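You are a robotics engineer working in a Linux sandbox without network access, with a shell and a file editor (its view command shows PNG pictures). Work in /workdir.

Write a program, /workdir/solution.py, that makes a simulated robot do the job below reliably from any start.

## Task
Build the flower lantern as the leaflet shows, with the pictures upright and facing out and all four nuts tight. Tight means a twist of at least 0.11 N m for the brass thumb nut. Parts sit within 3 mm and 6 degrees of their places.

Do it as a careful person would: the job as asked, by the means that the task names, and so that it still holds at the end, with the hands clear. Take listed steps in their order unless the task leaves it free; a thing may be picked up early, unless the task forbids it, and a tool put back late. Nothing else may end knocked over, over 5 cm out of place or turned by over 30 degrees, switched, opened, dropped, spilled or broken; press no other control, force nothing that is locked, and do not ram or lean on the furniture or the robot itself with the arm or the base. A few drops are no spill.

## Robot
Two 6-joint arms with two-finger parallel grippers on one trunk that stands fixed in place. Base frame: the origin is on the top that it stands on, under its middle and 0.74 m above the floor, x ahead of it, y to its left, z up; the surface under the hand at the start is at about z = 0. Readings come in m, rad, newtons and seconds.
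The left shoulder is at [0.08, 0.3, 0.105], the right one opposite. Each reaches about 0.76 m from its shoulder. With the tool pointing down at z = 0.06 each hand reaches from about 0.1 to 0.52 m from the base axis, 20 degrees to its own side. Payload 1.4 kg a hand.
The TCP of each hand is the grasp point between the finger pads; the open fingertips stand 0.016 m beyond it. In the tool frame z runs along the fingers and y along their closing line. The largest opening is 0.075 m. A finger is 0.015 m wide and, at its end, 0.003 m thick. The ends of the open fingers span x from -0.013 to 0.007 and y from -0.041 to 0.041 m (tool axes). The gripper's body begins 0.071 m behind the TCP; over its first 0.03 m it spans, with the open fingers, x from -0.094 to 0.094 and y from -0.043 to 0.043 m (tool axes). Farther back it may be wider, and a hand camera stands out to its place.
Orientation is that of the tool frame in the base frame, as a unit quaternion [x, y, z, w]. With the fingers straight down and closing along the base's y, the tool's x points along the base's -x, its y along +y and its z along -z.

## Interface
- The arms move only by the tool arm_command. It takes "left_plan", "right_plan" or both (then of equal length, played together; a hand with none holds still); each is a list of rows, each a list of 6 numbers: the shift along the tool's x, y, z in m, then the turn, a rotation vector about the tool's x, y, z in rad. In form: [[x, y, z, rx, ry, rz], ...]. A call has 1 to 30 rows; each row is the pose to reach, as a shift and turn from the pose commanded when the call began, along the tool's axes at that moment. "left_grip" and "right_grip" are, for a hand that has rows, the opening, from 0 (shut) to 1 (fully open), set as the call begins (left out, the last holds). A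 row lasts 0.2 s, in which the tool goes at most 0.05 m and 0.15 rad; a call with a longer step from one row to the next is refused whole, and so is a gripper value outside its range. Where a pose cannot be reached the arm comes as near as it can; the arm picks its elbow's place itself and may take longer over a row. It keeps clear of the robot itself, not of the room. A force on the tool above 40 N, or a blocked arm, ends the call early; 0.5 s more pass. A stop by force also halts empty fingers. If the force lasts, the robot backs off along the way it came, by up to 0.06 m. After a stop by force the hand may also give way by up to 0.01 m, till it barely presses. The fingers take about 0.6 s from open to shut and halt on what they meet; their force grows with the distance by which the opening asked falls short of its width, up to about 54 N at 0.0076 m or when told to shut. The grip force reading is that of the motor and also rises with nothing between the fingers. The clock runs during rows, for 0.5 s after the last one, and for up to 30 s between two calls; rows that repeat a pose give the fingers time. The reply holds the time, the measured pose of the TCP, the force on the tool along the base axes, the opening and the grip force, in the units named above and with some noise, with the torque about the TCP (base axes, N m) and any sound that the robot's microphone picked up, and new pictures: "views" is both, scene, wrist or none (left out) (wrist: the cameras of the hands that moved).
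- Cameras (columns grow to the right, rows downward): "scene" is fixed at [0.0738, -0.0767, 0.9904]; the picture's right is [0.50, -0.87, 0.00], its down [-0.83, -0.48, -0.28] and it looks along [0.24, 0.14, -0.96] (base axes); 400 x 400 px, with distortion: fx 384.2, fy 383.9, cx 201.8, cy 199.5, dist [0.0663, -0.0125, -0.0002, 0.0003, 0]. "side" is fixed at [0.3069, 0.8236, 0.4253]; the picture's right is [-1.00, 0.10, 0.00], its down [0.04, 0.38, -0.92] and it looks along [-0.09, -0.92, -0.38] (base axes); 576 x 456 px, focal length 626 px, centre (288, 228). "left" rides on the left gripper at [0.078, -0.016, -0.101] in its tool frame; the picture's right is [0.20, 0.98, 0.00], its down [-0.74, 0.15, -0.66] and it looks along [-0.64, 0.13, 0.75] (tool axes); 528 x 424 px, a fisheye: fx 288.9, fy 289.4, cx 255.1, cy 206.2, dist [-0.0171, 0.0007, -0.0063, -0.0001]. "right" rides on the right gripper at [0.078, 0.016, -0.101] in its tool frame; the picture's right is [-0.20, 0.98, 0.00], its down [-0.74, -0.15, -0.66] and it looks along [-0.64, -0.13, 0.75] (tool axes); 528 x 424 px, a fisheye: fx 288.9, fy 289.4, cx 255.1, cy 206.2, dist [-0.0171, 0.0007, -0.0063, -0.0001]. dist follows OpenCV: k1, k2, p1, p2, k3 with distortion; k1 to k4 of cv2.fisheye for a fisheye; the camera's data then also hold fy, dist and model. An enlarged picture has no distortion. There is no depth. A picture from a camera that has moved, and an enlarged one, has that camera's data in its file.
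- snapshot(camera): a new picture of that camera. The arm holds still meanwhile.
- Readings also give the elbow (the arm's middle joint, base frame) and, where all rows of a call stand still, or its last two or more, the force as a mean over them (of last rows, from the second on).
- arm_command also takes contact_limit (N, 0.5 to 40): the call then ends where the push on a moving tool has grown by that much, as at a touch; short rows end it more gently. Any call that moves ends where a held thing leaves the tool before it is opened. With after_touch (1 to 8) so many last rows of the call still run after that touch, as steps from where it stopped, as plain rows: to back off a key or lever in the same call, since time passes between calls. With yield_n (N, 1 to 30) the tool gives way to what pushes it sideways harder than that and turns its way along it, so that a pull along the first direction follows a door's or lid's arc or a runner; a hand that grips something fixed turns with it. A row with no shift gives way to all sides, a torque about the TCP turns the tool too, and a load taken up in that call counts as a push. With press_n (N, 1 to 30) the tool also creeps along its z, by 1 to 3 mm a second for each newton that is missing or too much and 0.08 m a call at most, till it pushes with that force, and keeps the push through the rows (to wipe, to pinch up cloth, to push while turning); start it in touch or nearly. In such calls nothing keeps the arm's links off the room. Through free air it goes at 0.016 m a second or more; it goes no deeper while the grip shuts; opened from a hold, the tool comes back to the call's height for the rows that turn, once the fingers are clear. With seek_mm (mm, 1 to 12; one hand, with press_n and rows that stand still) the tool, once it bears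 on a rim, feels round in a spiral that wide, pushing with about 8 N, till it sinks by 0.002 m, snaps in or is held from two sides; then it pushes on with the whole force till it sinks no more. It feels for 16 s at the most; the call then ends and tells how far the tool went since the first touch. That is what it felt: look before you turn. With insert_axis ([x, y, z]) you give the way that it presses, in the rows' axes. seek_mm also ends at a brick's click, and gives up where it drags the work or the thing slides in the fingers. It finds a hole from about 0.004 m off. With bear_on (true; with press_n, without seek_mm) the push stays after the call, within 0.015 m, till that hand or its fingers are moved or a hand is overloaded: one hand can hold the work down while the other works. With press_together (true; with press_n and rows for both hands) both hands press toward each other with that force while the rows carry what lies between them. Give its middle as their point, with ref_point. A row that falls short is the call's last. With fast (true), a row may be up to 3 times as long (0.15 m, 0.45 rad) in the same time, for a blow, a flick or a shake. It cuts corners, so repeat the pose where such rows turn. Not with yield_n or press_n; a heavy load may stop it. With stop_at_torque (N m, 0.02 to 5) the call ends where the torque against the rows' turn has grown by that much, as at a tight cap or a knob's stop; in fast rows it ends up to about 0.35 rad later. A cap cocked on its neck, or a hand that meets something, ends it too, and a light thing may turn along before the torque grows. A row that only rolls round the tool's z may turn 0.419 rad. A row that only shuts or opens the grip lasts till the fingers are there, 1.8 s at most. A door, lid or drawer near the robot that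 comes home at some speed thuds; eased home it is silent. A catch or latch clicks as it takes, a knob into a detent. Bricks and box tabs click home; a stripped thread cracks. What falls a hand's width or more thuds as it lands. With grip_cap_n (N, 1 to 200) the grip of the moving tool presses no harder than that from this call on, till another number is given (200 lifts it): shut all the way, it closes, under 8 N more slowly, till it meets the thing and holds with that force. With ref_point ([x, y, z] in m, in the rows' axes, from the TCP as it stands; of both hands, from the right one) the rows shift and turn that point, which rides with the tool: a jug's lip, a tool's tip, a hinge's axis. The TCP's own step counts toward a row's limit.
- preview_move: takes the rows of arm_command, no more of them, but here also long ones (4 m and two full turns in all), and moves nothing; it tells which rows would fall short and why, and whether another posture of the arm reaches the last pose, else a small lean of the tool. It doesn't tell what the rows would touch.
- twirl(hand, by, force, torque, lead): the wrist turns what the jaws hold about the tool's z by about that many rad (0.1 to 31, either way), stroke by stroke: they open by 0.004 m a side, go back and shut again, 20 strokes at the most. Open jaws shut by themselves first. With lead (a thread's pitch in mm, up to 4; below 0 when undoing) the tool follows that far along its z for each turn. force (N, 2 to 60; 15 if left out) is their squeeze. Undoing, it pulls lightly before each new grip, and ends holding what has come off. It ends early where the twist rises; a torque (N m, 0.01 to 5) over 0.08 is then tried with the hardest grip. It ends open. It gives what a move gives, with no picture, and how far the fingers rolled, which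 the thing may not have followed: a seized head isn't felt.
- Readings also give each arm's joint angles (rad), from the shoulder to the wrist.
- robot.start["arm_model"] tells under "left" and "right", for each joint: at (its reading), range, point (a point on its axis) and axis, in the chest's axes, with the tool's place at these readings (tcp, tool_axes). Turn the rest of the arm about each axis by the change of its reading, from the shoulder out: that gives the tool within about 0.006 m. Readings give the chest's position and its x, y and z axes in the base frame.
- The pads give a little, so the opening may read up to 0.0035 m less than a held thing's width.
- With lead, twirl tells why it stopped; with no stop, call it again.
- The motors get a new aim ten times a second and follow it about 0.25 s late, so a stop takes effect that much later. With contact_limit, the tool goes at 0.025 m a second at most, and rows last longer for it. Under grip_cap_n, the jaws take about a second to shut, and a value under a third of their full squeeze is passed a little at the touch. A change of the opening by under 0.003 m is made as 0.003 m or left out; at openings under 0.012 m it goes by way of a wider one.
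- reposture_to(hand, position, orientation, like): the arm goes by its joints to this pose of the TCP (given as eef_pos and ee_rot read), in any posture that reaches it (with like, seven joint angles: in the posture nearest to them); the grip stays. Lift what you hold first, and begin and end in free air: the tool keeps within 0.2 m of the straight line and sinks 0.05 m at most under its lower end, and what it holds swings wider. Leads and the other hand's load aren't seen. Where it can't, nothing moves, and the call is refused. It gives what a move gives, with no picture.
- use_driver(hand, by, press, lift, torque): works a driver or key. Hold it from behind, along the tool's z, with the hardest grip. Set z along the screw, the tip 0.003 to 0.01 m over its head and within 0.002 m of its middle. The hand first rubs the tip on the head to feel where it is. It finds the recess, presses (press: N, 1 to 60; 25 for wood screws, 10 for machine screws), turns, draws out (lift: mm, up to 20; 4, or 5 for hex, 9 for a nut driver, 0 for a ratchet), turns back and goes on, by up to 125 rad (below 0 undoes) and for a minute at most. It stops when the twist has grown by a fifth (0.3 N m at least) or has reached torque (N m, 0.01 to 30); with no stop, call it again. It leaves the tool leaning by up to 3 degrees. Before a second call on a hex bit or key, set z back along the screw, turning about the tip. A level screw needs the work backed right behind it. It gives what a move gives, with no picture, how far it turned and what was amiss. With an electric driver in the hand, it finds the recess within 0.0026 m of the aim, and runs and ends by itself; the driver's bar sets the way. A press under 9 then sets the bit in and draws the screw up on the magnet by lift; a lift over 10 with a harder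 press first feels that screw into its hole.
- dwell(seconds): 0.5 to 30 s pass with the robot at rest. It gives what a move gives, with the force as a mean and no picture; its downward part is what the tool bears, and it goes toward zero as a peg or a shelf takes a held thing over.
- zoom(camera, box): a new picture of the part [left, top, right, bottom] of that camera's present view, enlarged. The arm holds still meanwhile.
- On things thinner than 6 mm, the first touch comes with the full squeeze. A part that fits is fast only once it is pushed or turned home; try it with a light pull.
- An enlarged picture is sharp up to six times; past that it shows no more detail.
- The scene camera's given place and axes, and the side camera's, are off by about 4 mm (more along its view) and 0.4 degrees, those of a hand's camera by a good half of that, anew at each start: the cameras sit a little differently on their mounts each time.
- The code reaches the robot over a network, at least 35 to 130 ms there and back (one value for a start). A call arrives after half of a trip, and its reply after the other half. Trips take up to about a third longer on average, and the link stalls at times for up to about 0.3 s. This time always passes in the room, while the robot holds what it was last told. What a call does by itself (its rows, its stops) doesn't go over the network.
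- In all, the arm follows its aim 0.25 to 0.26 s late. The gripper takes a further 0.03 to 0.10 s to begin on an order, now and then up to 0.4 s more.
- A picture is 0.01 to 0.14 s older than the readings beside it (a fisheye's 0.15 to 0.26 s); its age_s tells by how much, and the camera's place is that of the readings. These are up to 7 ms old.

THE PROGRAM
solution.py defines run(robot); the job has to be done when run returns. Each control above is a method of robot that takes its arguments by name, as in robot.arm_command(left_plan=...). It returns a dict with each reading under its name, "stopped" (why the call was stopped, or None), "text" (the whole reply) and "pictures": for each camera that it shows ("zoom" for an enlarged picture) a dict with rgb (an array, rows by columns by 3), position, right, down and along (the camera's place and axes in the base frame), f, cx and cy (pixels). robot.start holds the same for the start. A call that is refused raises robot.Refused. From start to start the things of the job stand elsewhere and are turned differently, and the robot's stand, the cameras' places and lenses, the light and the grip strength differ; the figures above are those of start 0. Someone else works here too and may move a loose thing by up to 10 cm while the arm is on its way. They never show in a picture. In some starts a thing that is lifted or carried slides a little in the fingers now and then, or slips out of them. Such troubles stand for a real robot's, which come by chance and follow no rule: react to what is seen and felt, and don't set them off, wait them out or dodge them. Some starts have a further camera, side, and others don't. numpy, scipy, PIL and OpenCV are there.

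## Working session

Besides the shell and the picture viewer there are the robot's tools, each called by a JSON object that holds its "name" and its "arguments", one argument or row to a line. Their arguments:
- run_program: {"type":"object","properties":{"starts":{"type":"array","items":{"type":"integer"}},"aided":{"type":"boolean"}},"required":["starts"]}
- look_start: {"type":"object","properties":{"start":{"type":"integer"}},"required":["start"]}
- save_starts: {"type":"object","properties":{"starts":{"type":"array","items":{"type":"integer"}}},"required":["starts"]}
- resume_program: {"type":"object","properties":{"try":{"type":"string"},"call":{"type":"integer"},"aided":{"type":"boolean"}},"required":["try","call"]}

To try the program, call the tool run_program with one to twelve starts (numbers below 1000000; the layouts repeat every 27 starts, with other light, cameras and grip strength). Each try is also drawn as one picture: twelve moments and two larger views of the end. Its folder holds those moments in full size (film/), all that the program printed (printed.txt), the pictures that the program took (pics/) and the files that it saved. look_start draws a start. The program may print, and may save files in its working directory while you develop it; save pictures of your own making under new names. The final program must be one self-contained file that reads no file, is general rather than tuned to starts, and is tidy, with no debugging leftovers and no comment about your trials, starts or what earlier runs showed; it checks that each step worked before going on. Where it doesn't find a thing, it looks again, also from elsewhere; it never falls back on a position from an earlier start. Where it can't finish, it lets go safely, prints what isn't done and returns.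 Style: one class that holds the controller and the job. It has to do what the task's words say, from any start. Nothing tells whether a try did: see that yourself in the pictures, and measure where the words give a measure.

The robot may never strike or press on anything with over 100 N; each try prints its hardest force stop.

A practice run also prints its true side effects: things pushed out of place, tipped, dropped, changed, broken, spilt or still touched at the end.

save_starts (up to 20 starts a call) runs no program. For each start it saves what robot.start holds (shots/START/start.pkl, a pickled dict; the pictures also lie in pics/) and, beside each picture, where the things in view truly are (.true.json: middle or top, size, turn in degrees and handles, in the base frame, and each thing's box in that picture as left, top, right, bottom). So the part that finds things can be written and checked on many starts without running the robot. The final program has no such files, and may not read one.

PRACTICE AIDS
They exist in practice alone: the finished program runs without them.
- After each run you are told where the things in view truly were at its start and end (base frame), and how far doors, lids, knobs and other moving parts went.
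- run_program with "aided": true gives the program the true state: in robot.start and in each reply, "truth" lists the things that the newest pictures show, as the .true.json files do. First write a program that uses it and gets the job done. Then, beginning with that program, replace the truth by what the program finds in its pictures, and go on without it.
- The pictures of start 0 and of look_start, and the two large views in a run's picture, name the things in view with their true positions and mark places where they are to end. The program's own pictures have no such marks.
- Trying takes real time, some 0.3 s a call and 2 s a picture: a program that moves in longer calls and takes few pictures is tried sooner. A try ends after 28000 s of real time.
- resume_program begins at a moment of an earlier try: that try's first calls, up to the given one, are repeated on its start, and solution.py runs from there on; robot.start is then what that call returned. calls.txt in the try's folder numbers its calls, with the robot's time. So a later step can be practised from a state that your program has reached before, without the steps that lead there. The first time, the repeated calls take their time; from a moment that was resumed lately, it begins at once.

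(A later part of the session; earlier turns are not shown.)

```bash
cd /workdir; cat > lay.py <<'E'
import pickle,json,glob,os,numpy as np
for s in sorted(int(x) for x in os.listdir('shots')):
    if not os.path.exists(f'shots/{s}/start.pkl'): continue
    d=pickle.load(open(f'shots/{s}/start.pkl','rb'))
    T={}
    for f in glob.glob(f'shots/{s}/pics/*.true.json'):
        for t in json.load(open(f))['things']:
            T[(t['name'],tuple(t['centre']))]=t
    print('---',s,'L',d['left_eef_pos'],'R',d['right_eef_pos'],'scene',d['pictures']['scene']['position'],round(d['pictures']['scene']['f']),d['pictures']['scene']['rgb'].shape, 'side' in d['pictures'])
    for n in sorted(set(k[0] for k in T)):
        print('  ',n[-12:].rjust(12),' '.join(f"({t['centre'][0]:.3f},{t['centre'][1]:.3f},{t['centre'][2]:.3f};{t['yaw']:.0f},{t['tilt']})" for k,t in sorted(T.items()) if k[0]==n), [t['size'] for k,t in T.items() if k[0]==n][0] if s<3 else '')
E
python3 lay.py
```

```text
--- 0 L [0.3968, 0.297, 0.1106] R [0.3964, -0.2964, 0.1189] scene [ 0.0738 -0.0767  0.9904] 384 (400, 400, 3) True
   ttery candle (0.256,-0.071,0.040;-7,0) [0.038, 0.038, 0.061]
   ss thumb nut (0.211,-0.010,0.016;90,0) (0.224,-0.163,0.016;119,0) (0.271,-0.149,0.016;145,0) (0.444,0.078,0.016;75,0) [0.018, 0.018, 0.014]
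   flower panel (0.222,0.325,0.056;-90,3) (0.286,0.325,0.056;-90,3) (0.350,0.325,0.056;-90,3) (0.414,0.325,0.056;-90,3) [0.079, 0.003, 0.095]
    corner post (0.219,0.225,0.060;-90,0) (0.283,0.225,0.060;-90,0) (0.347,0.225,0.060;-90,0) (0.411,0.225,0.060;-90,0) [0.018, 0.018, 0.102]
   lantern base (0.346,0.104,0.077;-176,0) [0.13, 0.13, 0.135]
   lantern roof (0.087,-0.068,0.021;-180,0) [0.066, 0.066, 0.041]
   rn top frame (0.375,-0.060,0.022;-90,0) [0.12, 0.12, 0.008]
--- 1 L [0.3985, 0.2966, 0.1127] R [0.3945, -0.2974, 0.121] scene [0.2959 0.5105 0.8524] 408 (400, 400, 3) True
   ttery candle (0.488,-0.535,0.040;-152,0) [0.038, 0.038, 0.061]
   ss thumb nut (0.154,-0.432,0.007;-19,0) (0.261,-0.360,0.016;90,0) (0.319,-0.280,0.016;-49,0) (0.366,-0.499,0.016;36,0) [0.018, 0.018, 0.014]
   flower panel (0.272,-0.025,0.056;-90,3) (0.336,-0.025,0.056;-90,3) (0.400,-0.025,0.056;-90,3) (0.464,-0.025,0.056;-90,3) [0.079, 0.003, 0.095]
    corner post (0.269,-0.125,0.060;-90,0) (0.333,-0.125,0.060;-90,0) (0.397,-0.125,0.060;-90,0) (0.461,-0.125,0.060;-90,0) [0.018, 0.018, 0.102]
   lantern base (0.435,-0.240,0.077;108,0) [0.13, 0.13, 0.135]
   lantern roof (0.157,-0.559,0.021;1,0) [0.066, 0.066, 0.041]
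   rn top frame (0.425,-0.410,0.022;-90,0) [0.12, 0.12, 0.008]
--- 2 L [0.3976, 0.2968, 0.1225] R [0.3982, -0.2966, 0.1191] scene [ 0.146  -0.0848  0.9739] 426 (400, 400, 3) True
   ttery candle (0.393,-0.214,0.040;-180,0) [0.038, 0.038, 0.061]
   ss thumb nut (0.261,-0.060,0.016;90,0) (0.308,-0.289,0.007;154,180) (0.313,-0.060,0.016;90,0) (0.500,0.012,0.016;-56,0) [0.018, 0.018, 0.014]
   flower panel (0.272,0.275,0.056;-90,3) (0.336,0.275,0.056;-90,3) (0.400,0.275,0.056;-90,3) (0.464,0.275,0.056;-90,3) [0.079, 0.003, 0.095]
    corner post (0.269,0.175,0.060;-90,0) (0.333,0.175,0.060;-90,0) (0.397,0.175,0.060;-90,0) (0.461,0.175,0.060;-90,0) [0.018, 0.018, 0.102]
   lantern base (0.365,0.065,0.077;-111,0) [0.13, 0.13, 0.135]
   lantern roof (0.257,-0.167,0.030;145,0) [0.066, 0.066, 0.041]
   rn top frame (0.425,-0.110,0.022;-90,0) [0.12, 0.12, 0.008]
--- 3 L [0.3954, 0.2969, 0.1104] R [0.3971, -0.297, 0.1181] scene [ 0.0308 -0.0367  0.9774] 397 (400, 400, 3) True
   ttery candle (0.344,-0.179,0.040;-77,0) 
   ss thumb nut (0.224,-0.065,0.016;-143,0) (0.229,0.040,0.016;89,0) (0.240,-0.116,0.016;104,0) (0.422,0.052,0.016;-63,0) 
   flower panel (0.222,0.325,0.056;-90,3) (0.286,0.325,0.056;-90,3) (0.350,0.325,0.056;-90,3) (0.414,0.325,0.056;-90,3) 
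    corner post (0.219,0.225,0.060;-90,0) (0.283,0.225,0.060;-90,0) (0.347,0.225,0.060;-90,0) (0.411,0.225,0.060;-90,0) 
   lantern base (0.315,0.100,0.077;-90,0) 
   lantern roof (0.099,-0.082,0.021;-75,0) 
   rn top frame (0.375,-0.060,0.022;-90,0) 
--- 4 L [0.3968, 0.2969, 0.1187] R [0.3981, -0.2965, 0.11] scene [ 0.0123 -0.1128  0.9723] 462 (400, 400, 3) True
   ttery candle (0.406,-0.164,0.040;-90,0) 
   ss thumb nut (0.155,-0.104,0.007;-81,0) (0.231,-0.003,0.016;90,0) (0.389,0.037,0.016;118,0) (0.437,0.147,0.016;30,0) 
   flower panel (0.239,0.332,0.056;-90,3) (0.303,0.333,0.056;-90,3) (0.367,0.333,0.056;-90,3) (0.431,0.333,0.056;-90,3) 
    corner post (0.237,0.232,0.060;-90,0) (0.301,0.233,0.060;-90,0) (0.365,0.233,0.060;-90,0) (0.429,0.233,0.060;-90,0) 
   lantern base (0.265,0.133,0.077;-80,0) 
   lantern roof (0.231,-0.107,0.030;65,0) 
   rn top frame (0.395,-0.052,0.022;-90,0) 
--- 5 L [0.3983, 0.2965, 0.1137] R [0.3947, -0.2968, 0.1217] scene [ 0.0784 -0.228   0.9496] 445 (400, 400, 3) True
   ttery candle (0.422,0.119,0.040;-173,0) 
   ss thumb nut (0.070,-0.114,0.007;128,0) (0.216,0.039,0.016;-109,0) (0.263,-0.010,0.016;90,0) (0.325,-0.182,0.016;-29,0) 
   flower panel (0.222,0.325,0.056;-90,3) (0.286,0.325,0.056;-90,3) (0.350,0.325,0.056;-90,3) (0.414,0.325,0.056;-90,3) 
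    corner post (0.219,0.225,0.060;-90,0) (0.283,0.225,0.060;-90,0) (0.347,0.225,0.060;-90,0) (0.411,0.225,0.060;-90,0) 
   lantern base (0.315,0.100,0.077;-90,0) 
   lantern roof (0.238,-0.098,0.030;107,0) 
   rn top frame (0.376,-0.049,0.022;-93,0) 
--- 6 L [0.3901, 0.2207, 0.1178] R [0.3975, -0.297, 0.1172] scene [ 0.1108 -0.2165  0.9567] 436 (400, 400, 3) True
   ttery candle (0.482,-0.166,0.040;151,0) 
   ss thumb nut (0.265,0.023,0.016;132,0) (0.283,-0.054,0.016;-65,0) (0.308,-0.014,0.016;90,0) (0.312,0.023,0.016;-149,0) 
   flower panel (0.264,0.320,0.056;-90,3) (0.328,0.321,0.056;-90,3) (0.392,0.321,0.056;-90,3) (0.456,0.322,0.056;-90,3) 
    corner post (0.263,0.220,0.060;-90,0) (0.327,0.221,0.060;-90,0) (0.391,0.221,0.060;-90,0) (0.455,0.222,0.060;-90,0) 
   lantern base (0.405,0.124,0.077;5,0) 
   lantern roof (0.232,-0.130,0.030;87,0) 
   rn top frame (0.421,-0.063,0.022;-90,0) 
--- 7 L [0.3984, 0.2962, 0.1138] R [0.3982, -0.2967, 0.1154] scene [ 0.0107 -0.0288  0.9662] 423 (400, 400, 3) True
   ttery candle (0.389,-0.174,0.040;-89,0) 
   ss thumb nut (0.078,-0.089,0.007;-50,0) (0.232,0.050,0.016;-138,0) (0.304,-0.152,0.016;59,0) (0.424,0.030,0.016;-69,0) 
   flower panel (0.218,0.321,0.056;-89,3) (0.282,0.322,0.056;-89,3) (0.346,0.323,0.056;-89,3) (0.410,0.323,0.056;-89,3) 
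    corner post (0.217,0.221,0.060;-89,0) (0.281,0.222,0.060;-89,0) (0.345,0.223,0.060;-89,0) (0.409,0.223,0.060;-89,0) 
   lantern base (0.399,0.126,0.077;-6,0) 
   lantern roof (0.204,-0.083,0.030;155,0) 
   rn top frame (0.377,-0.062,0.022;-89,0) 
--- 8 L [0.397, 0.2965, 0.1106] R [0.3971, -0.2968, 0.1189] scene [ 0.2836 -0.2678  1.1135] 413 (400, 400, 3) True
   ttery candle (0.360,-0.505,0.040;123,0) 
   ss thumb nut (0.227,-0.447,0.016;-155,0) (0.285,-0.352,0.016;59,0) (0.328,-0.435,0.016;-109,0) (0.477,-0.299,0.016;-75,0) 
   flower panel (0.275,-0.020,0.056;-91,3) (0.339,-0.021,0.056;-91,3) (0.403,-0.022,0.056;-91,3) (0.467,-0.023,0.056;-91,3) 
    corner post (0.271,-0.120,0.060;-91,0) (0.335,-0.121,0.060;-91,0) (0.399,-0.122,0.060;-91,0) (0.463,-0.123,0.060;-91,0) 
   lantern base (0.367,-0.249,0.077;-93,0) 
   lantern roof (0.257,-0.570,0.027;24,11) 
   rn top frame (0.453,-0.398,0.022;-95,0) 
--- 9 L [0.3975, 0.2967, 0.1094] R [0.3971, -0.2983, 0.1179] scene [-0.1212 -0.2539  1.3932] 486 (400, 400, 3) True
   ttery candle (0.498,-0.501,0.040;-176,0) 
   ss thumb nut (0.239,-0.498,0.016;83,0) (0.265,-0.354,0.016;90,0) (0.340,-0.300,0.016;-136,0) (0.472,-0.175,0.016;-97,0) 
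   flower panel (0.276,-0.019,0.056;-90,3) (0.340,-0.019,0.056;-90,3) (0.404,-0.019,0.056;-90,3) (0.468,-0.019,0.056;-90,3) 
    corner post (0.273,-0.119,0.060;-90,0) (0.337,-0.119,0.060;-90,0) (0.401,-0.119,0.060;-90,0) (0.465,-0.119,0.060;-90,0) 
   lantern base (0.444,-0.256,0.077;175,0) 
   lantern roof (0.274,-0.576,0.026;-107,10) 
   rn top frame (0.429,-0.404,0.022;-90,0) 
--- 10 L [0.3957, 0.2964, 0.1102] R [0.1881, -0.623, 0.1174] scene [ 0.0499 -0.0249  1.0696] 388 (400, 400, 3) True
   ttery candle (0.379,-0.523,0.040;61,0) 
   ss thumb nut (0.193,-0.534,0.007;62,180) (0.274,-0.362,0.016;144,0) (0.330,-0.398,0.016;-172,0) (0.472,-0.276,0.016;97,0) 
   flower panel (0.272,-0.025,0.056;-90,3) (0.336,-0.025,0.056;-90,3) (0.400,-0.025,0.056;-90,3) (0.464,-0.025,0.056;-90,3) 
    corner post (0.269,-0.125,0.060;-90,0) (0.333,-0.125,0.060;-90,0) (0.397,-0.125,0.060;-90,0) (0.461,-0.125,0.060;-90,0) 
   lantern base (0.365,-0.250,0.077;-90,0) 
   lantern roof (0.284,-0.474,0.030;-177,0) 
   rn top frame (0.460,-0.406,0.022;79,0) 
--- 11 L [0.3968, 0.2965, 0.1102] R [0.3969, -0.2972, 0.1193] scene [0.3661 0.032  1.0452] 470 (400, 400, 3) True
   ttery candle (0.362,-0.429,0.040;-140,0) 
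   ss thumb nut (0.266,-0.204,0.016;106,0) (0.289,-0.354,0.016;-34,0) (0.480,-0.192,0.016;-117,0) (0.481,-0.121,0.016;-99,0) 
   flower panel (0.263,0.069,0.056;-87,3) (0.327,0.072,0.056;-87,3) (0.391,0.075,0.056;-87,3) (0.455,0.078,0.056;-87,3) 
    corner post (0.265,-0.031,0.060;-87,0) (0.329,-0.028,0.060;-87,0) (0.393,-0.025,0.060;-87,0) (0.457,-0.022,0.060;-87,0) 
   lantern base (0.367,-0.152,0.077;-87,0) 
   lantern roof (0.275,-0.433,0.030;61,0) 
   rn top frame (0.434,-0.309,0.022;-87,0) 
--- 12 L [0.3987, 0.2967, 0.1158] R [0.3979, -0.2964, 0.1065] scene [ 0.0476 -0.2183  0.9539] 495 (400, 400, 3) True
   ttery candle (0.333,-0.168,0.040;-64,0) 
   ss thumb nut (0.135,-0.114,0.007;154,0) (0.214,0.002,0.016;90,0) (0.266,0.003,0.016;90,0) (0.439,0.073,0.016;-13,0) 
   flower panel (0.223,0.337,0.056;-90,3) (0.287,0.338,0.056;-90,3) (0.351,0.338,0.056;-90,3) (0.415,0.338,0.056;-90,3) 
    corner post (0.221,0.237,0.060;-90,0) (0.285,0.238,0.060;-90,0) (0.349,0.238,0.060;-90,0) (0.413,0.238,0.060;-90,0) 
   lantern base (0.291,0.112,0.077;89,0) 
   lantern roof (0.212,-0.138,0.030;-120,0) 
   rn top frame (0.378,-0.047,0.022;-90,0) 
--- 13 L [0.3971, 0.2963, 0.1091] R [0.3987, -0.2967, 0.1177] scene [ 0.1354 -0.9255  0.7095] 399 (400, 400, 3) True
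   ttery candle (0.435,-0.522,0.040;-90,0) 
   ss thumb nut (0.147,-0.426,0.007;-121,0) (0.288,-0.335,0.016;127,0) (0.307,-0.281,0.016;-71,0) (0.488,-0.523,0.016;-136,0) 
   flower panel (0.272,-0.025,0.056;-90,3) (0.336,-0.025,0.056;-90,3) (0.400,-0.025,0.056;-90,3) (0.464,-0.025,0.056;-90,3) 
    corner post (0.269,-0.125,0.060;-90,0) (0.333,-0.125,0.060;-90,0) (0.397,-0.125,0.060;-90,0) (0.461,-0.125,0.060;-90,0) 
   lantern base (0.420,-0.239,0.077;-108,0) 
   lantern roof (0.262,-0.586,0.026;113,9) 
   rn top frame (0.448,-0.412,0.022;-71,0) 
--- 14 L [0.3972, 0.2967, 0.1033] R [0.3993, -0.2959, 0.1165] scene [ 0.0982 -0.1596  1.0678] 368 (400, 400, 3) True
   ttery candle (0.375,-0.507,0.040;6,0) 
   ss thumb nut (0.189,-0.492,0.007;-26,0) (0.269,-0.358,0.016;89,0) (0.320,-0.411,0.016;89,0) (0.328,-0.216,0.016;43,0) 
   flower panel (0.285,-0.024,0.056;-91,3) (0.349,-0.025,0.056;-91,3) (0.413,-0.026,0.056;-91,3) (0.477,-0.027,0.056;-91,3) 
    corner post (0.281,-0.124,0.060;-91,0) (0.345,-0.125,0.060;-91,0) (0.409,-0.126,0.060;-91,0) (0.473,-0.127,0.060;-91,0) 
   lantern base (0.444,-0.244,0.077;-84,0) 
   lantern roof (0.283,-0.532,0.030;5,0) 
   rn top frame (0.432,-0.411,0.022;-91,0) 
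--- 16 L [0.3975, 0.2967, 0.1096] R [0.3984, -0.2992, 0.1178] scene [-0.2183 -0.8369  0.7072] 475 (400, 400, 3) True
   ttery candle (0.346,-0.625,0.040;3,0) 
   ss thumb nut (0.160,-0.568,0.007;-137,0) (0.276,-0.430,0.016;-110,0) (0.349,-0.447,0.016;-96,0) (0.491,-0.409,0.016;111,0) 
   flower panel (0.275,-0.118,0.056;-89,3) (0.339,-0.117,0.056;-89,3) (0.403,-0.116,0.056;-89,3) (0.467,-0.116,0.056;-89,3) 
    corner post (0.274,-0.218,0.060;-89,0) (0.338,-0.217,0.060;-89,0) (0.402,-0.217,0.060;-89,0) (0.466,-0.216,0.060;-89,0) 
   lantern base (0.371,-0.344,0.077;-90,0) 
   lantern roof (0.244,-0.669,0.027;-21,12) 
   rn top frame (0.433,-0.501,0.022;-89,0) 
--- 17 L [0.3962, 0.2968, 0.1099] R [0.3973, -0.2967, 0.118] scene [ 0.0822 -0.2169  0.9604] 385 (400, 400, 3) True
   ttery candle (0.326,-0.175,0.040;36,0) 
   ss thumb nut (0.211,0.062,0.016;18,0) (0.219,-0.091,0.016;4,0) (0.263,-0.062,0.016;90,0) (0.263,-0.010,0.016;90,0) 
   flower panel (0.222,0.325,0.056;-90,3) (0.286,0.325,0.056;-90,3) (0.350,0.325,0.056;-90,3) (0.414,0.325,0.056;-90,3) 
    corner post (0.219,0.225,0.060;-90,0) (0.283,0.225,0.060;-90,0) (0.347,0.225,0.060;-90,0) (0.411,0.225,0.060;-90,0) 
   lantern base (0.337,0.108,0.077;-161,0) 
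   lantern roof (0.098,-0.092,0.021;-22,0) 
   rn top frame (0.375,-0.060,0.022;-90,0) 
--- 18 L [0.3982, 0.297, 0.1489] R [0.3974, -0.297, 0.118] scene [ 0.0786 -0.1653  0.959 ] 402 (400, 400, 3) True
   ttery candle (0.464,-0.177,0.040;-52,0) 
   ss thumb nut (0.261,-0.010,0.016;90,0) (0.281,-0.242,0.007;99,180) (0.325,-0.131,0.016;39,0) (0.487,0.075,0.016;34,0) 
   flower panel (0.272,0.325,0.056;-90,3) (0.336,0.325,0.056;-90,3) (0.400,0.325,0.056;-90,3) (0.464,0.325,0.056;-90,3) 
    corner post (0.269,0.225,0.060;-90,0) (0.333,0.225,0.060;-90,0) (0.397,0.225,0.060;-90,0) (0.461,0.225,0.060;-90,0) 
   lantern base (0.322,0.109,0.077;-23,0) 
   lantern roof (0.156,-0.102,0.021;-47,0) 
   rn top frame (0.425,-0.060,0.022;-90,0) 
--- 19 L [0.3888, 0.2204, 0.1136] R [0.3975, -0.2971, 0.1185] scene [ 0.15   -0.2327  0.9552] 387 (400, 400, 3) True
   ttery candle (0.397,-0.155,0.040;169,0) 
   ss thumb nut (0.261,-0.010,0.016;90,0) (0.290,-0.136,0.016;-131,0) (0.327,-0.093,0.016;114,0) (0.332,0.004,0.016;-160,0) 
   flower panel (0.272,0.325,0.056;-90,3) (0.336,0.325,0.056;-90,3) (0.400,0.325,0.056;-90,3) (0.464,0.325,0.056;-90,3) 
    corner post (0.269,0.225,0.060;-90,0) (0.333,0.225,0.060;-90,0) (0.397,0.225,0.060;-90,0) (0.461,0.225,0.060;-90,0) 
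   lantern base (0.354,0.110,0.077;100,0) 
   lantern roof (0.309,-0.226,0.027;136,11) 
   rn top frame (0.425,-0.060,0.022;-90,0) 
--- 20 L [0.3939, 0.297, 0.1207] R [0.3993, -0.2964, 0.1261] scene [ 0.0161 -0.0764  0.944 ] 392 (400, 400, 3) True
   ttery candle (0.475,0.042,0.040;-15,0) 
   ss thumb nut (0.258,0.018,0.016;-114,0) (0.287,-0.247,0.007;-3,180) (0.299,-0.146,0.016;7,0) (0.442,-0.064,0.016;135,0) 
   flower panel (0.272,0.325,0.056;-90,3) (0.336,0.325,0.056;-90,3) (0.400,0.325,0.056;-90,3) (0.464,0.325,0.056;-90,3) 
    corner post (0.269,0.225,0.060;-90,0) (0.333,0.225,0.060;-90,0) (0.397,0.225,0.060;-90,0) (0.461,0.225,0.060;-90,0) 
   lantern base (0.365,0.100,0.077;-90,0) 
   lantern roof (0.207,-0.082,0.026;-11,12) 
   rn top frame (0.449,-0.163,0.017;88,5) 
--- 21 L [0.3967, 0.2965, 0.1098] R [0.3971, -0.2964, 0.1179] scene [ 0.0777 -0.0497  1.4203] 516 (400, 400, 3) True
   ttery candle (0.435,-0.522,0.040;-90,0) 
   ss thumb nut (0.141,-0.463,0.007;87,0) (0.261,-0.360,0.016;90,0) (0.364,-0.532,0.016;51,0) (0.472,-0.250,0.016;143,0) 
   flower panel (0.272,-0.025,0.056;-90,3) (0.336,-0.025,0.056;-90,3) (0.400,-0.025,0.056;-90,3) (0.464,-0.025,0.056;-90,3) 
    corner post (0.269,-0.125,0.060;-90,0) (0.333,-0.125,0.060;-90,0) (0.397,-0.125,0.060;-90,0) (0.461,-0.125,0.060;-90,0) 
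   lantern base (0.365,-0.250,0.077;-90,0) 
   lantern roof (0.231,-0.472,0.030;76,0) 
   rn top frame (0.450,-0.403,0.022;-94,0) 
--- 22 L [0.3958, 0.297, 0.1036] R [0.399, -0.2971, 0.1159] scene [ 0.4658 -0.3959  1.3691] 529 (400, 400, 3) True
   ttery candle (0.483,-0.414,0.040;131,0) 
   ss thumb nut (0.267,-0.216,0.016;169,0) (0.296,-0.478,0.008;172,90) (0.328,-0.299,0.016;151,0) (0.362,-0.410,0.016;132,0) 
   flower panel (0.272,0.075,0.056;-90,3) (0.336,0.075,0.056;-90,3) (0.400,0.075,0.056;-90,3) (0.464,0.075,0.056;-90,3) 
    corner post (0.269,-0.025,0.060;-90,0) (0.333,-0.025,0.060;-90,0) (0.397,-0.025,0.060;-90,0) (0.461,-0.025,0.060;-90,0) 
   lantern base (0.393,-0.142,0.077;24,0) 
   lantern roof (0.239,-0.387,0.030;57,0) 
   rn top frame (0.425,-0.310,0.022;-90,0) 
--- 23 L [0.3969, 0.2966, 0.1078] R [0.3985, -0.2966, 0.1167] scene [ 0.0998 -0.2268  1.0817] 327 (400, 400, 3) True
   ttery candle (0.473,-0.525,0.040;-161,0) 
   ss thumb nut (0.190,-0.438,0.007;151,0) (0.265,-0.359,0.016;89,0) (0.311,-0.344,0.016;20,0) (0.353,-0.532,0.016;-81,0) 
   flower panel (0.284,-0.024,0.056;-91,3) (0.348,-0.026,0.056;-91,3) (0.412,-0.028,0.056;-91,3) (0.476,-0.029,0.056;-91,3) 
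    corner post (0.279,-0.124,0.060;-91,0) (0.343,-0.126,0.060;-91,0) (0.407,-0.128,0.060;-91,0) (0.471,-0.129,0.060;-91,0) 
   lantern base (0.372,-0.251,0.077;-91,0) 
   lantern roof (0.226,-0.510,0.030;-101,0) 
   rn top frame (0.428,-0.413,0.022;-91,0) 
--- 24 L [0.3985, 0.2961, 0.1033] R [0.3972, -0.2968, 0.1183] scene [0.2548 0.1235 1.0155] 451 (400, 400, 3) True
   ttery candle (0.375,-0.420,0.040;-119,0) 
   ss thumb nut (0.169,-0.365,0.007;168,0) (0.276,-0.218,0.016;-79,0) (0.357,-0.240,0.016;-65,0) (0.478,-0.172,0.016;95,0) 
   flower panel (0.284,0.074,0.056;-89,3) (0.348,0.075,0.056;-89,3) (0.412,0.076,0.056;-89,3) (0.476,0.077,0.056;-89,3) 
    corner post (0.284,-0.026,0.060;-89,0) (0.348,-0.025,0.060;-89,0) (0.412,-0.024,0.060;-89,0) (0.476,-0.023,0.060;-89,0) 
   lantern base (0.382,-0.150,0.077;-89,0) 
   lantern roof (0.251,-0.425,0.030;174,0) 
   rn top frame (0.445,-0.308,0.022;-89,0) 
--- 25 L [0.3974, 0.2965, 0.1097] R [0.3977, -0.2965, 0.1175] scene [ 0.0281 -0.0495  0.9887] 418 (400, 400, 3) True
   ttery candle (0.431,0.046,0.040;-110,0) 
   ss thumb nut (0.178,-0.144,0.016;-110,0) (0.211,-0.010,0.016;90,0) (0.445,-0.144,0.016;-14,0) (0.447,0.155,0.016;-16,0) 
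   flower panel (0.222,0.325,0.056;-90,3) (0.286,0.325,0.056;-90,3) (0.350,0.325,0.056;-90,3) (0.414,0.325,0.056;-90,3) 
    corner post (0.219,0.225,0.060;-90,0) (0.283,0.225,0.060;-90,0) (0.347,0.225,0.060;-90,0) (0.411,0.225,0.060;-90,0) 
   lantern base (0.261,0.105,0.077;24,0) 
   lantern roof (0.141,-0.068,0.025;40,8) 
   rn top frame (0.375,-0.060,0.022;-90,0) 
--- 26 L [0.3972, 0.2965, 0.1088] R [0.398, -0.2978, 0.117] scene [-0.1029 -0.2559  1.4122] 482 (400, 400, 3) True
   ttery candle (0.429,-0.504,0.040;-2,0) 
   ss thumb nut (0.189,-0.486,0.007;29,0) (0.261,-0.360,0.016;90,0) (0.304,-0.497,0.016;-72,0) (0.339,-0.462,0.016;-159,0) 
   flower panel (0.272,-0.025,0.056;-90,3) (0.336,-0.025,0.056;-90,3) (0.400,-0.025,0.056;-90,3) (0.464,-0.025,0.056;-90,3) 
    corner post (0.269,-0.125,0.060;-90,0) (0.333,-0.125,0.060;-90,0) (0.397,-0.125,0.060;-90,0) (0.461,-0.125,0.060;-90,0) 
   lantern base (0.396,-0.252,0.077;-2,0) 
   lantern roof (0.257,-0.606,0.021;88,0) 
   rn top frame (0.425,-0.410,0.022;-90,0) 
--- 27 L [0.3969, 0.297, 0.1102] R [0.3964, -0.2966, 0.1191] scene [ 0.0184 -0.0145  0.9805] 443 (400, 400, 3) True
   ttery candle (0.256,-0.071,0.040;-7,0) 
   ss thumb nut (0.211,-0.010,0.016;90,0) (0.224,-0.163,0.016;119,0) (0.271,-0.149,0.016;145,0) (0.444,0.078,0.016;75,0) 
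   flower panel (0.222,0.325,0.056;-90,3) (0.286,0.325,0.056;-90,3) (0.350,0.325,0.056;-90,3) (0.414,0.325,0.056;-90,3) 
    corner post (0.219,0.225,0.060;-90,0) (0.283,0.225,0.060;-90,0) (0.347,0.225,0.060;-90,0) (0.411,0.225,0.060;-90,0) 
   lantern base (0.346,0.104,0.077;-176,0) 
   lantern roof (0.087,-0.068,0.021;-180,0) 
   rn top frame (0.375,-0.060,0.022;-90,0) 
--- 28 L [0.3983, 0.2966, 0.1127] R [0.3946, -0.2977, 0.1207] scene [-0.0445 -0.4555  1.3844] 529 (400, 400, 3) True
   ttery candle (0.488,-0.535,0.040;-152,0) 
   ss thumb nut (0.154,-0.432,0.007;-19,0) (0.261,-0.360,0.016;90,0) (0.319,-0.280,0.016;-49,0) (0.366,-0.499,0.016;36,0) 
   flower panel (0.272,-0.025,0.056;-90,3) (0.336,-0.025,0.056;-90,3) (0.400,-0.025,0.056;-90,3) (0.464,-0.025,0.056;-90,3) 
    corner post (0.269,-0.125,0.060;-90,0) (0.333,-0.125,0.060;-90,0) (0.397,-0.125,0.060;-90,0) (0.461,-0.125,0.060;-90,0) 
   lantern base (0.435,-0.241,0.077;108,0) 
   lantern roof (0.157,-0.559,0.021;1,0) 
   rn top frame (0.425,-0.410,0.022;-90,0) 
```

```bash
cd /workdir; cat > solution.py <<'E'
import numpy as np, cv2, time
def run(robot):
    print([m for m in dir(robot) if not m.startswith('_')])
    for i,(cam,box) in enumerate([('scene',[130,0,330,165]),('scene',[135,10,235,85]),('scene',[225,35,325,110]),('scene',[135,65,235,140]),('scene',[215,85,315,165]),
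        ('scene',[135,155,215,235]),('scene',[210,155,290,235]),('scene',[60,120,160,220]),('scene',[180,220,310,330]),
        ('side',[100,200,260,360]),('side',[180,260,360,440]),('side',[240,190,420,300])]):
        t=time.time()
        r=robot.zoom(camera=cam,box=box)
        p=r['pictures']['zoom']
        print(i,r['time_s'] if 'time_s' in r else None,time.time()-t,{a:(b.shape if a=='rgb' else b) for a,b in p.items()})
    print(r['text'], list(r))
E
```

```text
(no output)
```

{"name": "run_program", "arguments": {
  "starts": [3]
}}

```text
start 3: the program ran to its end; ended at 1 s after 12 calls; force stops 0; side effects: none; picture: runs/003_start3/film.png
truly, at the start (base frame, m): lantern base middle [0.315, 0.1, 0.077], turned -90.0 degrees; battery candle middle [0.344, -0.179, 0.04], turned -77.0 degrees; grooved corner post middle [0.219, 0.225, 0.06], turned -90.0 degrees; grooved corner post middle [0.283, 0.225, 0.06], turned -90.0 degrees; grooved corner post middle [0.347, 0.225, 0.06], turned -90.0 degrees; grooved corner post middle [0.411, 0.225, 0.06], turned -90.0 degrees; flower panel middle [0.222, 0.325, 0.056], turned -90.0 degrees; flower panel middle [0.286, 0.325, 0.056], turned -90.0 degrees; flower panel middle [0.35, 0.325, 0.056], turned -90.0 degrees; flower panel middle [0.414, 0.325, 0.056], turned -90.0 degrees; lantern top frame middle [0.375, -0.06, 0.022], turned -90.0 degrees; lantern roof middle [0.099, -0.082, 0.021], turned -75.0 degrees; brass thumb nut middle [0.422, 0.052, 0.016], turned -63.0 degrees; brass thumb nut middle [0.24, -0.116, 0.016], turned 104.0 degrees; brass thumb nut middle [0.229, 0.04, 0.016], turned 89.0 degrees; brass thumb nut middle [0.224, -0.065, 0.016], turned -143.0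 degrees
truly, at the end (base frame, m): lantern base middle [0.315, 0.1, 0.077], turned -90.0 degrees; battery candle middle [0.344, -0.179, 0.04], turned -77.0 degrees; grooved corner post middle [0.219, 0.225, 0.06], turned -90.0 degrees; grooved corner post middle [0.283, 0.225, 0.06], turned -90.0 degrees; grooved corner post middle [0.347, 0.225, 0.06], turned -90.0 degrees; grooved corner post middle [0.411, 0.225, 0.06], turned -90.0 degrees; flower panel middle [0.222, 0.325, 0.056], turned -90.0 degrees; flower panel middle [0.286, 0.325, 0.056], turned -90.0 degrees; flower panel middle [0.35, 0.325, 0.056], turned -90.0 degrees; flower panel middle [0.414, 0.325, 0.056], turned -90.0 degrees; lantern top frame middle [0.375, -0.06, 0.022], turned -90.0 degrees; lantern roof middle [0.099, -0.082, 0.021], turned -75.0 degrees; brass thumb nut middle [0.422, 0.052, 0.016], turned -63.0 degrees; brass thumb nut middle [0.24, -0.116, 0.016], turned 104.0 degrees; brass thumb nut middle [0.229, 0.04, 0.016], turned 89.0 degrees; brass thumb nut middle [0.224, -0.065, 0.016], turned -143.0 degrees
6, -0.9534]), 'f': 1592.4, 'cx': 267.1, 'cy': 586.8, 'age_s': 0.047, 'rgb': (400, 400, 3)}
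4 None 0.2328932285308838 {'position': array([ 0.0308, -0.0367,  0.9774]), 'right': array([ 0.2771, -0.9608,  0.    ]), 'down': array([-0.916 , -0.2642, -0.3018]), 'along': array([ 0.29  ,  0.0836, -0.9534]), 'f': 1597.7, 'cx': -52.8, 'cy': 498.2, 'age_s': 0.023, 'rgb': (400, 400, 3)}
5 None 0.26364779472351074 {'position': array([ 0.0308, -0.0367,  0.9774]), 'right': array([ 0.2771, -0.9608,  0.    ]), 'down': array([-0.916 , -0.2642, -0.3018]), 'along': array([ 0.29  ,  0.0836, -0.9534]), 'f': 1984.5, 'cx': 333.7, 'cy': 222.3, 'age_s': 0.022, 'rgb': (400, 400, 3)}
6 None 0.3055765628814697 {'position': array([ 0.0308, -0.0367,  0.9774]), 'right': array([ 0.2771, -0.9608,  0.    ]), 'down': array([-0.916 , -0.2642, -0.3018]), 'along': array([ 0.29  ,  0.0836, -0.9534]), 'f': 1984.5, 'cx': -40.0, 'cy': 222.3, 'age_s': 0.042, 'rgb': (400, 400, 3)}
7 None 0.2689220905303955 {'position': array([ 0.0308, -0.0367,  0.9774]), 'right': array([ 0.2771, -0.9608,  0.    ]), 'down': array([-0.916 , -0.2642, -0.3018]), 'along': array([ 0.29  ,  0.0836, -0.9534]), 'f': 1591.1, 'cx': 565.3, 'cy': 317.7, 'age_s': 0.041, 'rgb': (400, 400, 3)}
8 None 0.23944377899169922 {'position': array([ 0.0308, -0.0367,  0.9774]), 'right': array([ 0.2771, -0.9608,  0.    ]), 'down': array([-0.916 , -0.2642, -0.3018]), 'along': array([ 0.29  ,  0.0836, -0.9534]), 'f': 1226.9, 'cx': 67.2, 'cy': -32.0, 'age_s': 0.051, 'rgb': (400, 400, 3)}
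9 None 0.3331632614135742 {'position': array([0.2221, 0.8432, 0.3239]), 'right': array([-0.9991, -0.0432,  0.    ]), 'down': array([-0.0096,  0.2229, -0.9748]), 'along': array([ 0.0422, -0.9739, -0.2231]), 'f': 1785.3, 'cx': 595.8, 'cy': 79.8, 'age_s': 0.031, 'rgb': (456, 576, 3)}
10 None 0.32011961936950684 {'position': array([0.2221, 0.8432, 0.3239]), 'right': array([-0.9991, -0.0432,  0.    ]), 'down': array([-0.0096,  0.2229, -0.9748]), 'along': array([ 0.0422, -0.9739, -0.2231]), 'f': 1586.9, 'cx': 333.6, 'cy': -81.1, 'age_s': 0.041, 'rgb': (456, 576, 3)}
11 None 0.31228137016296387 {'position': array([0.2221, 0.8432, 0.3239]), 'right': array([-0.9991, -0.0432,  0.    ]), 'down': array([-0.0096,  0.2229, -0.9748]), 'along': array([ 0.0422, -0.9739, -0.2231]), 'f': 2004.6, 'cx': 153.6, 'cy': 173.6, 'age_s': 0.05, 'rgb': (456, 576, 3)}
3.20 times; it has an f, cx and cy of its own ['stopped', 'text', '3.20 times; it has an f, cx and cy of its own', 'pictures']
```

```bash
cd /workdir; ls -R runs/003_start3 | head -60; head -c 1500 runs/003_start3/printed.txt; cat runs/003_start3/calls.txt | head -3; python3 -c "
import cv2,glob,numpy as np
fs=sorted(glob.glob('runs/003_start3/pics/*zoom*.png'))
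ims=[cv2.imread(f) for f in fs]
print([i.shape for i in ims])
cv2.imwrite('m.png',cv2.resize(np.vstack([np.hstack(ims[1:3]),np.hstack(ims[3:5])]),None,fx=1.7,fy=1.7,interpolation=cv2.INTER_CUBIC))
cv2.imwrite('m2.png',cv2.resize(np.vstack([np.hstack(ims[5:7]),np.hstack(ims[7:9])]),None,fx=1.5,fy=1.5,interpolation=cv2.INTER_CUBIC))
cv2.imwrite('m3.png',np.hstack(ims[9:12]))
"
```

```text
runs/003_start3:
calls.txt
film
film.png
pics
printed.txt
solution.py

runs/003_start3/film:
00_0s.png
01_0s.png
02_0s.png
03_0s.png
04_0s.png
05_0s.png
06_1s.png
07_1s.png
08_1s.png
09_1s.png
10_1s.png
11_1s.png

runs/003_start3/pics:
000_left.json
000_left.png
000_right.json
000_right.png
000_scene.json
000_scene.png
000_side.json
000_side.png
001_zoom.json
001_zoom.png
002_zoom.json
002_zoom.png
003_zoom.json
003_zoom.png
004_zoom.json
004_zoom.png
005_zoom.json
005_zoom.png
006_zoom.json
006_zoom.png
007_zoom.json
007_zoom.png
008_zoom.json
008_zoom.png
009_zoom.json
009_zoom.png
010_zoom.json
010_zoom.png
011_zoom.json
011_zoom.png
012_zoom.json
012_zoom.png
['Refused', 'start']
0 None 0.3660879135131836 {'position': array([ 0.0308, -0.0367,  0.9774]), 'right': array([ 0.2771, -0.9608,  0.    ]), 'down': array([-0.916 , -0.2642, -0.3018]), 'along': array([ 0.29  ,  0.0836, -0.9534]), 'f': 798.5, 'cx': 143.9, 'cy': 402.6, 'age_s': 0.038, 'rgb': (400, 400, 3)}
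1 None 0.2691636085510254 {'position': array([ 0.0308, -0.0367,  0.9774]), 'right': array([ 0.2771, -0.9608,  0.    ]), 'down': array([-0.916 , -0.2642, -0.3018]), 'along': array([ 0.29  ,  0.0836, -0.9534]), 'f': 1599.0, 'cx': 266.9, 'cy': 805.5, 'age_s': 0.048, 'rgb': (400, 400, 3)}
2 None 0.24628281593322754 {'position': array([ 0.0308, -0.0367,  0.9774]), 'right': array([ 0.2771, -0.9608,  0.    ]), 'down': array([-0.916 , -0.2642, -0.3018]), 'along': array([ 0.29  ,  0.0836, -0.9534]), 'f': 1602.8, 'cx': -92.7, 'cy': 707.5, 'age_s': 0.047, 'rgb': (400, 400, 3)}
3 None 0.24296951293945312 {'position': array([ 0.0308, -0.0367,  0.9774]), 'right': array([ 0.2771, -0.9608,  0.    ]), 'down': array([-0.916 , -0.2642, -0.3018]), 'along': array([ 0.29  ,  0.0836, -0.9534]), 'f': 1592.4, 'cx': 267.1, 'cy': 586.8, 'age_s': 0.047, 'rgb': (400, 400, 3)}
4 None 0.2328932285308838 {'position': array([ 0.0308, -0.0367,  0.9774]), 'right': array([ 0.2771, -0.9608,  0.    ]), 'down': array([-0.916 , -0.2642, -0.3018]), 'along': array([ 0.29  ,  0.0836, -0.9534]), 'f': 1597.7, 'cx': -52.8, 'cy': 498.2, 'age_s': 0.023, 'rgb': (400, 400, 3)}
5 None 0.26364779472351074 {'position': array([ 1 0.1 s zoom
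2 0.2 s zoom
3 0.3 s zoom
[(400, 400, 3), (400, 400, 3), (400, 400, 3), (400, 400, 3), (400, 400, 3), (400, 400, 3), (400, 400, 3), (400, 400, 3), (400, 400, 3), (456, 576, 3), (456, 576, 3), (456, 576, 3)]
```

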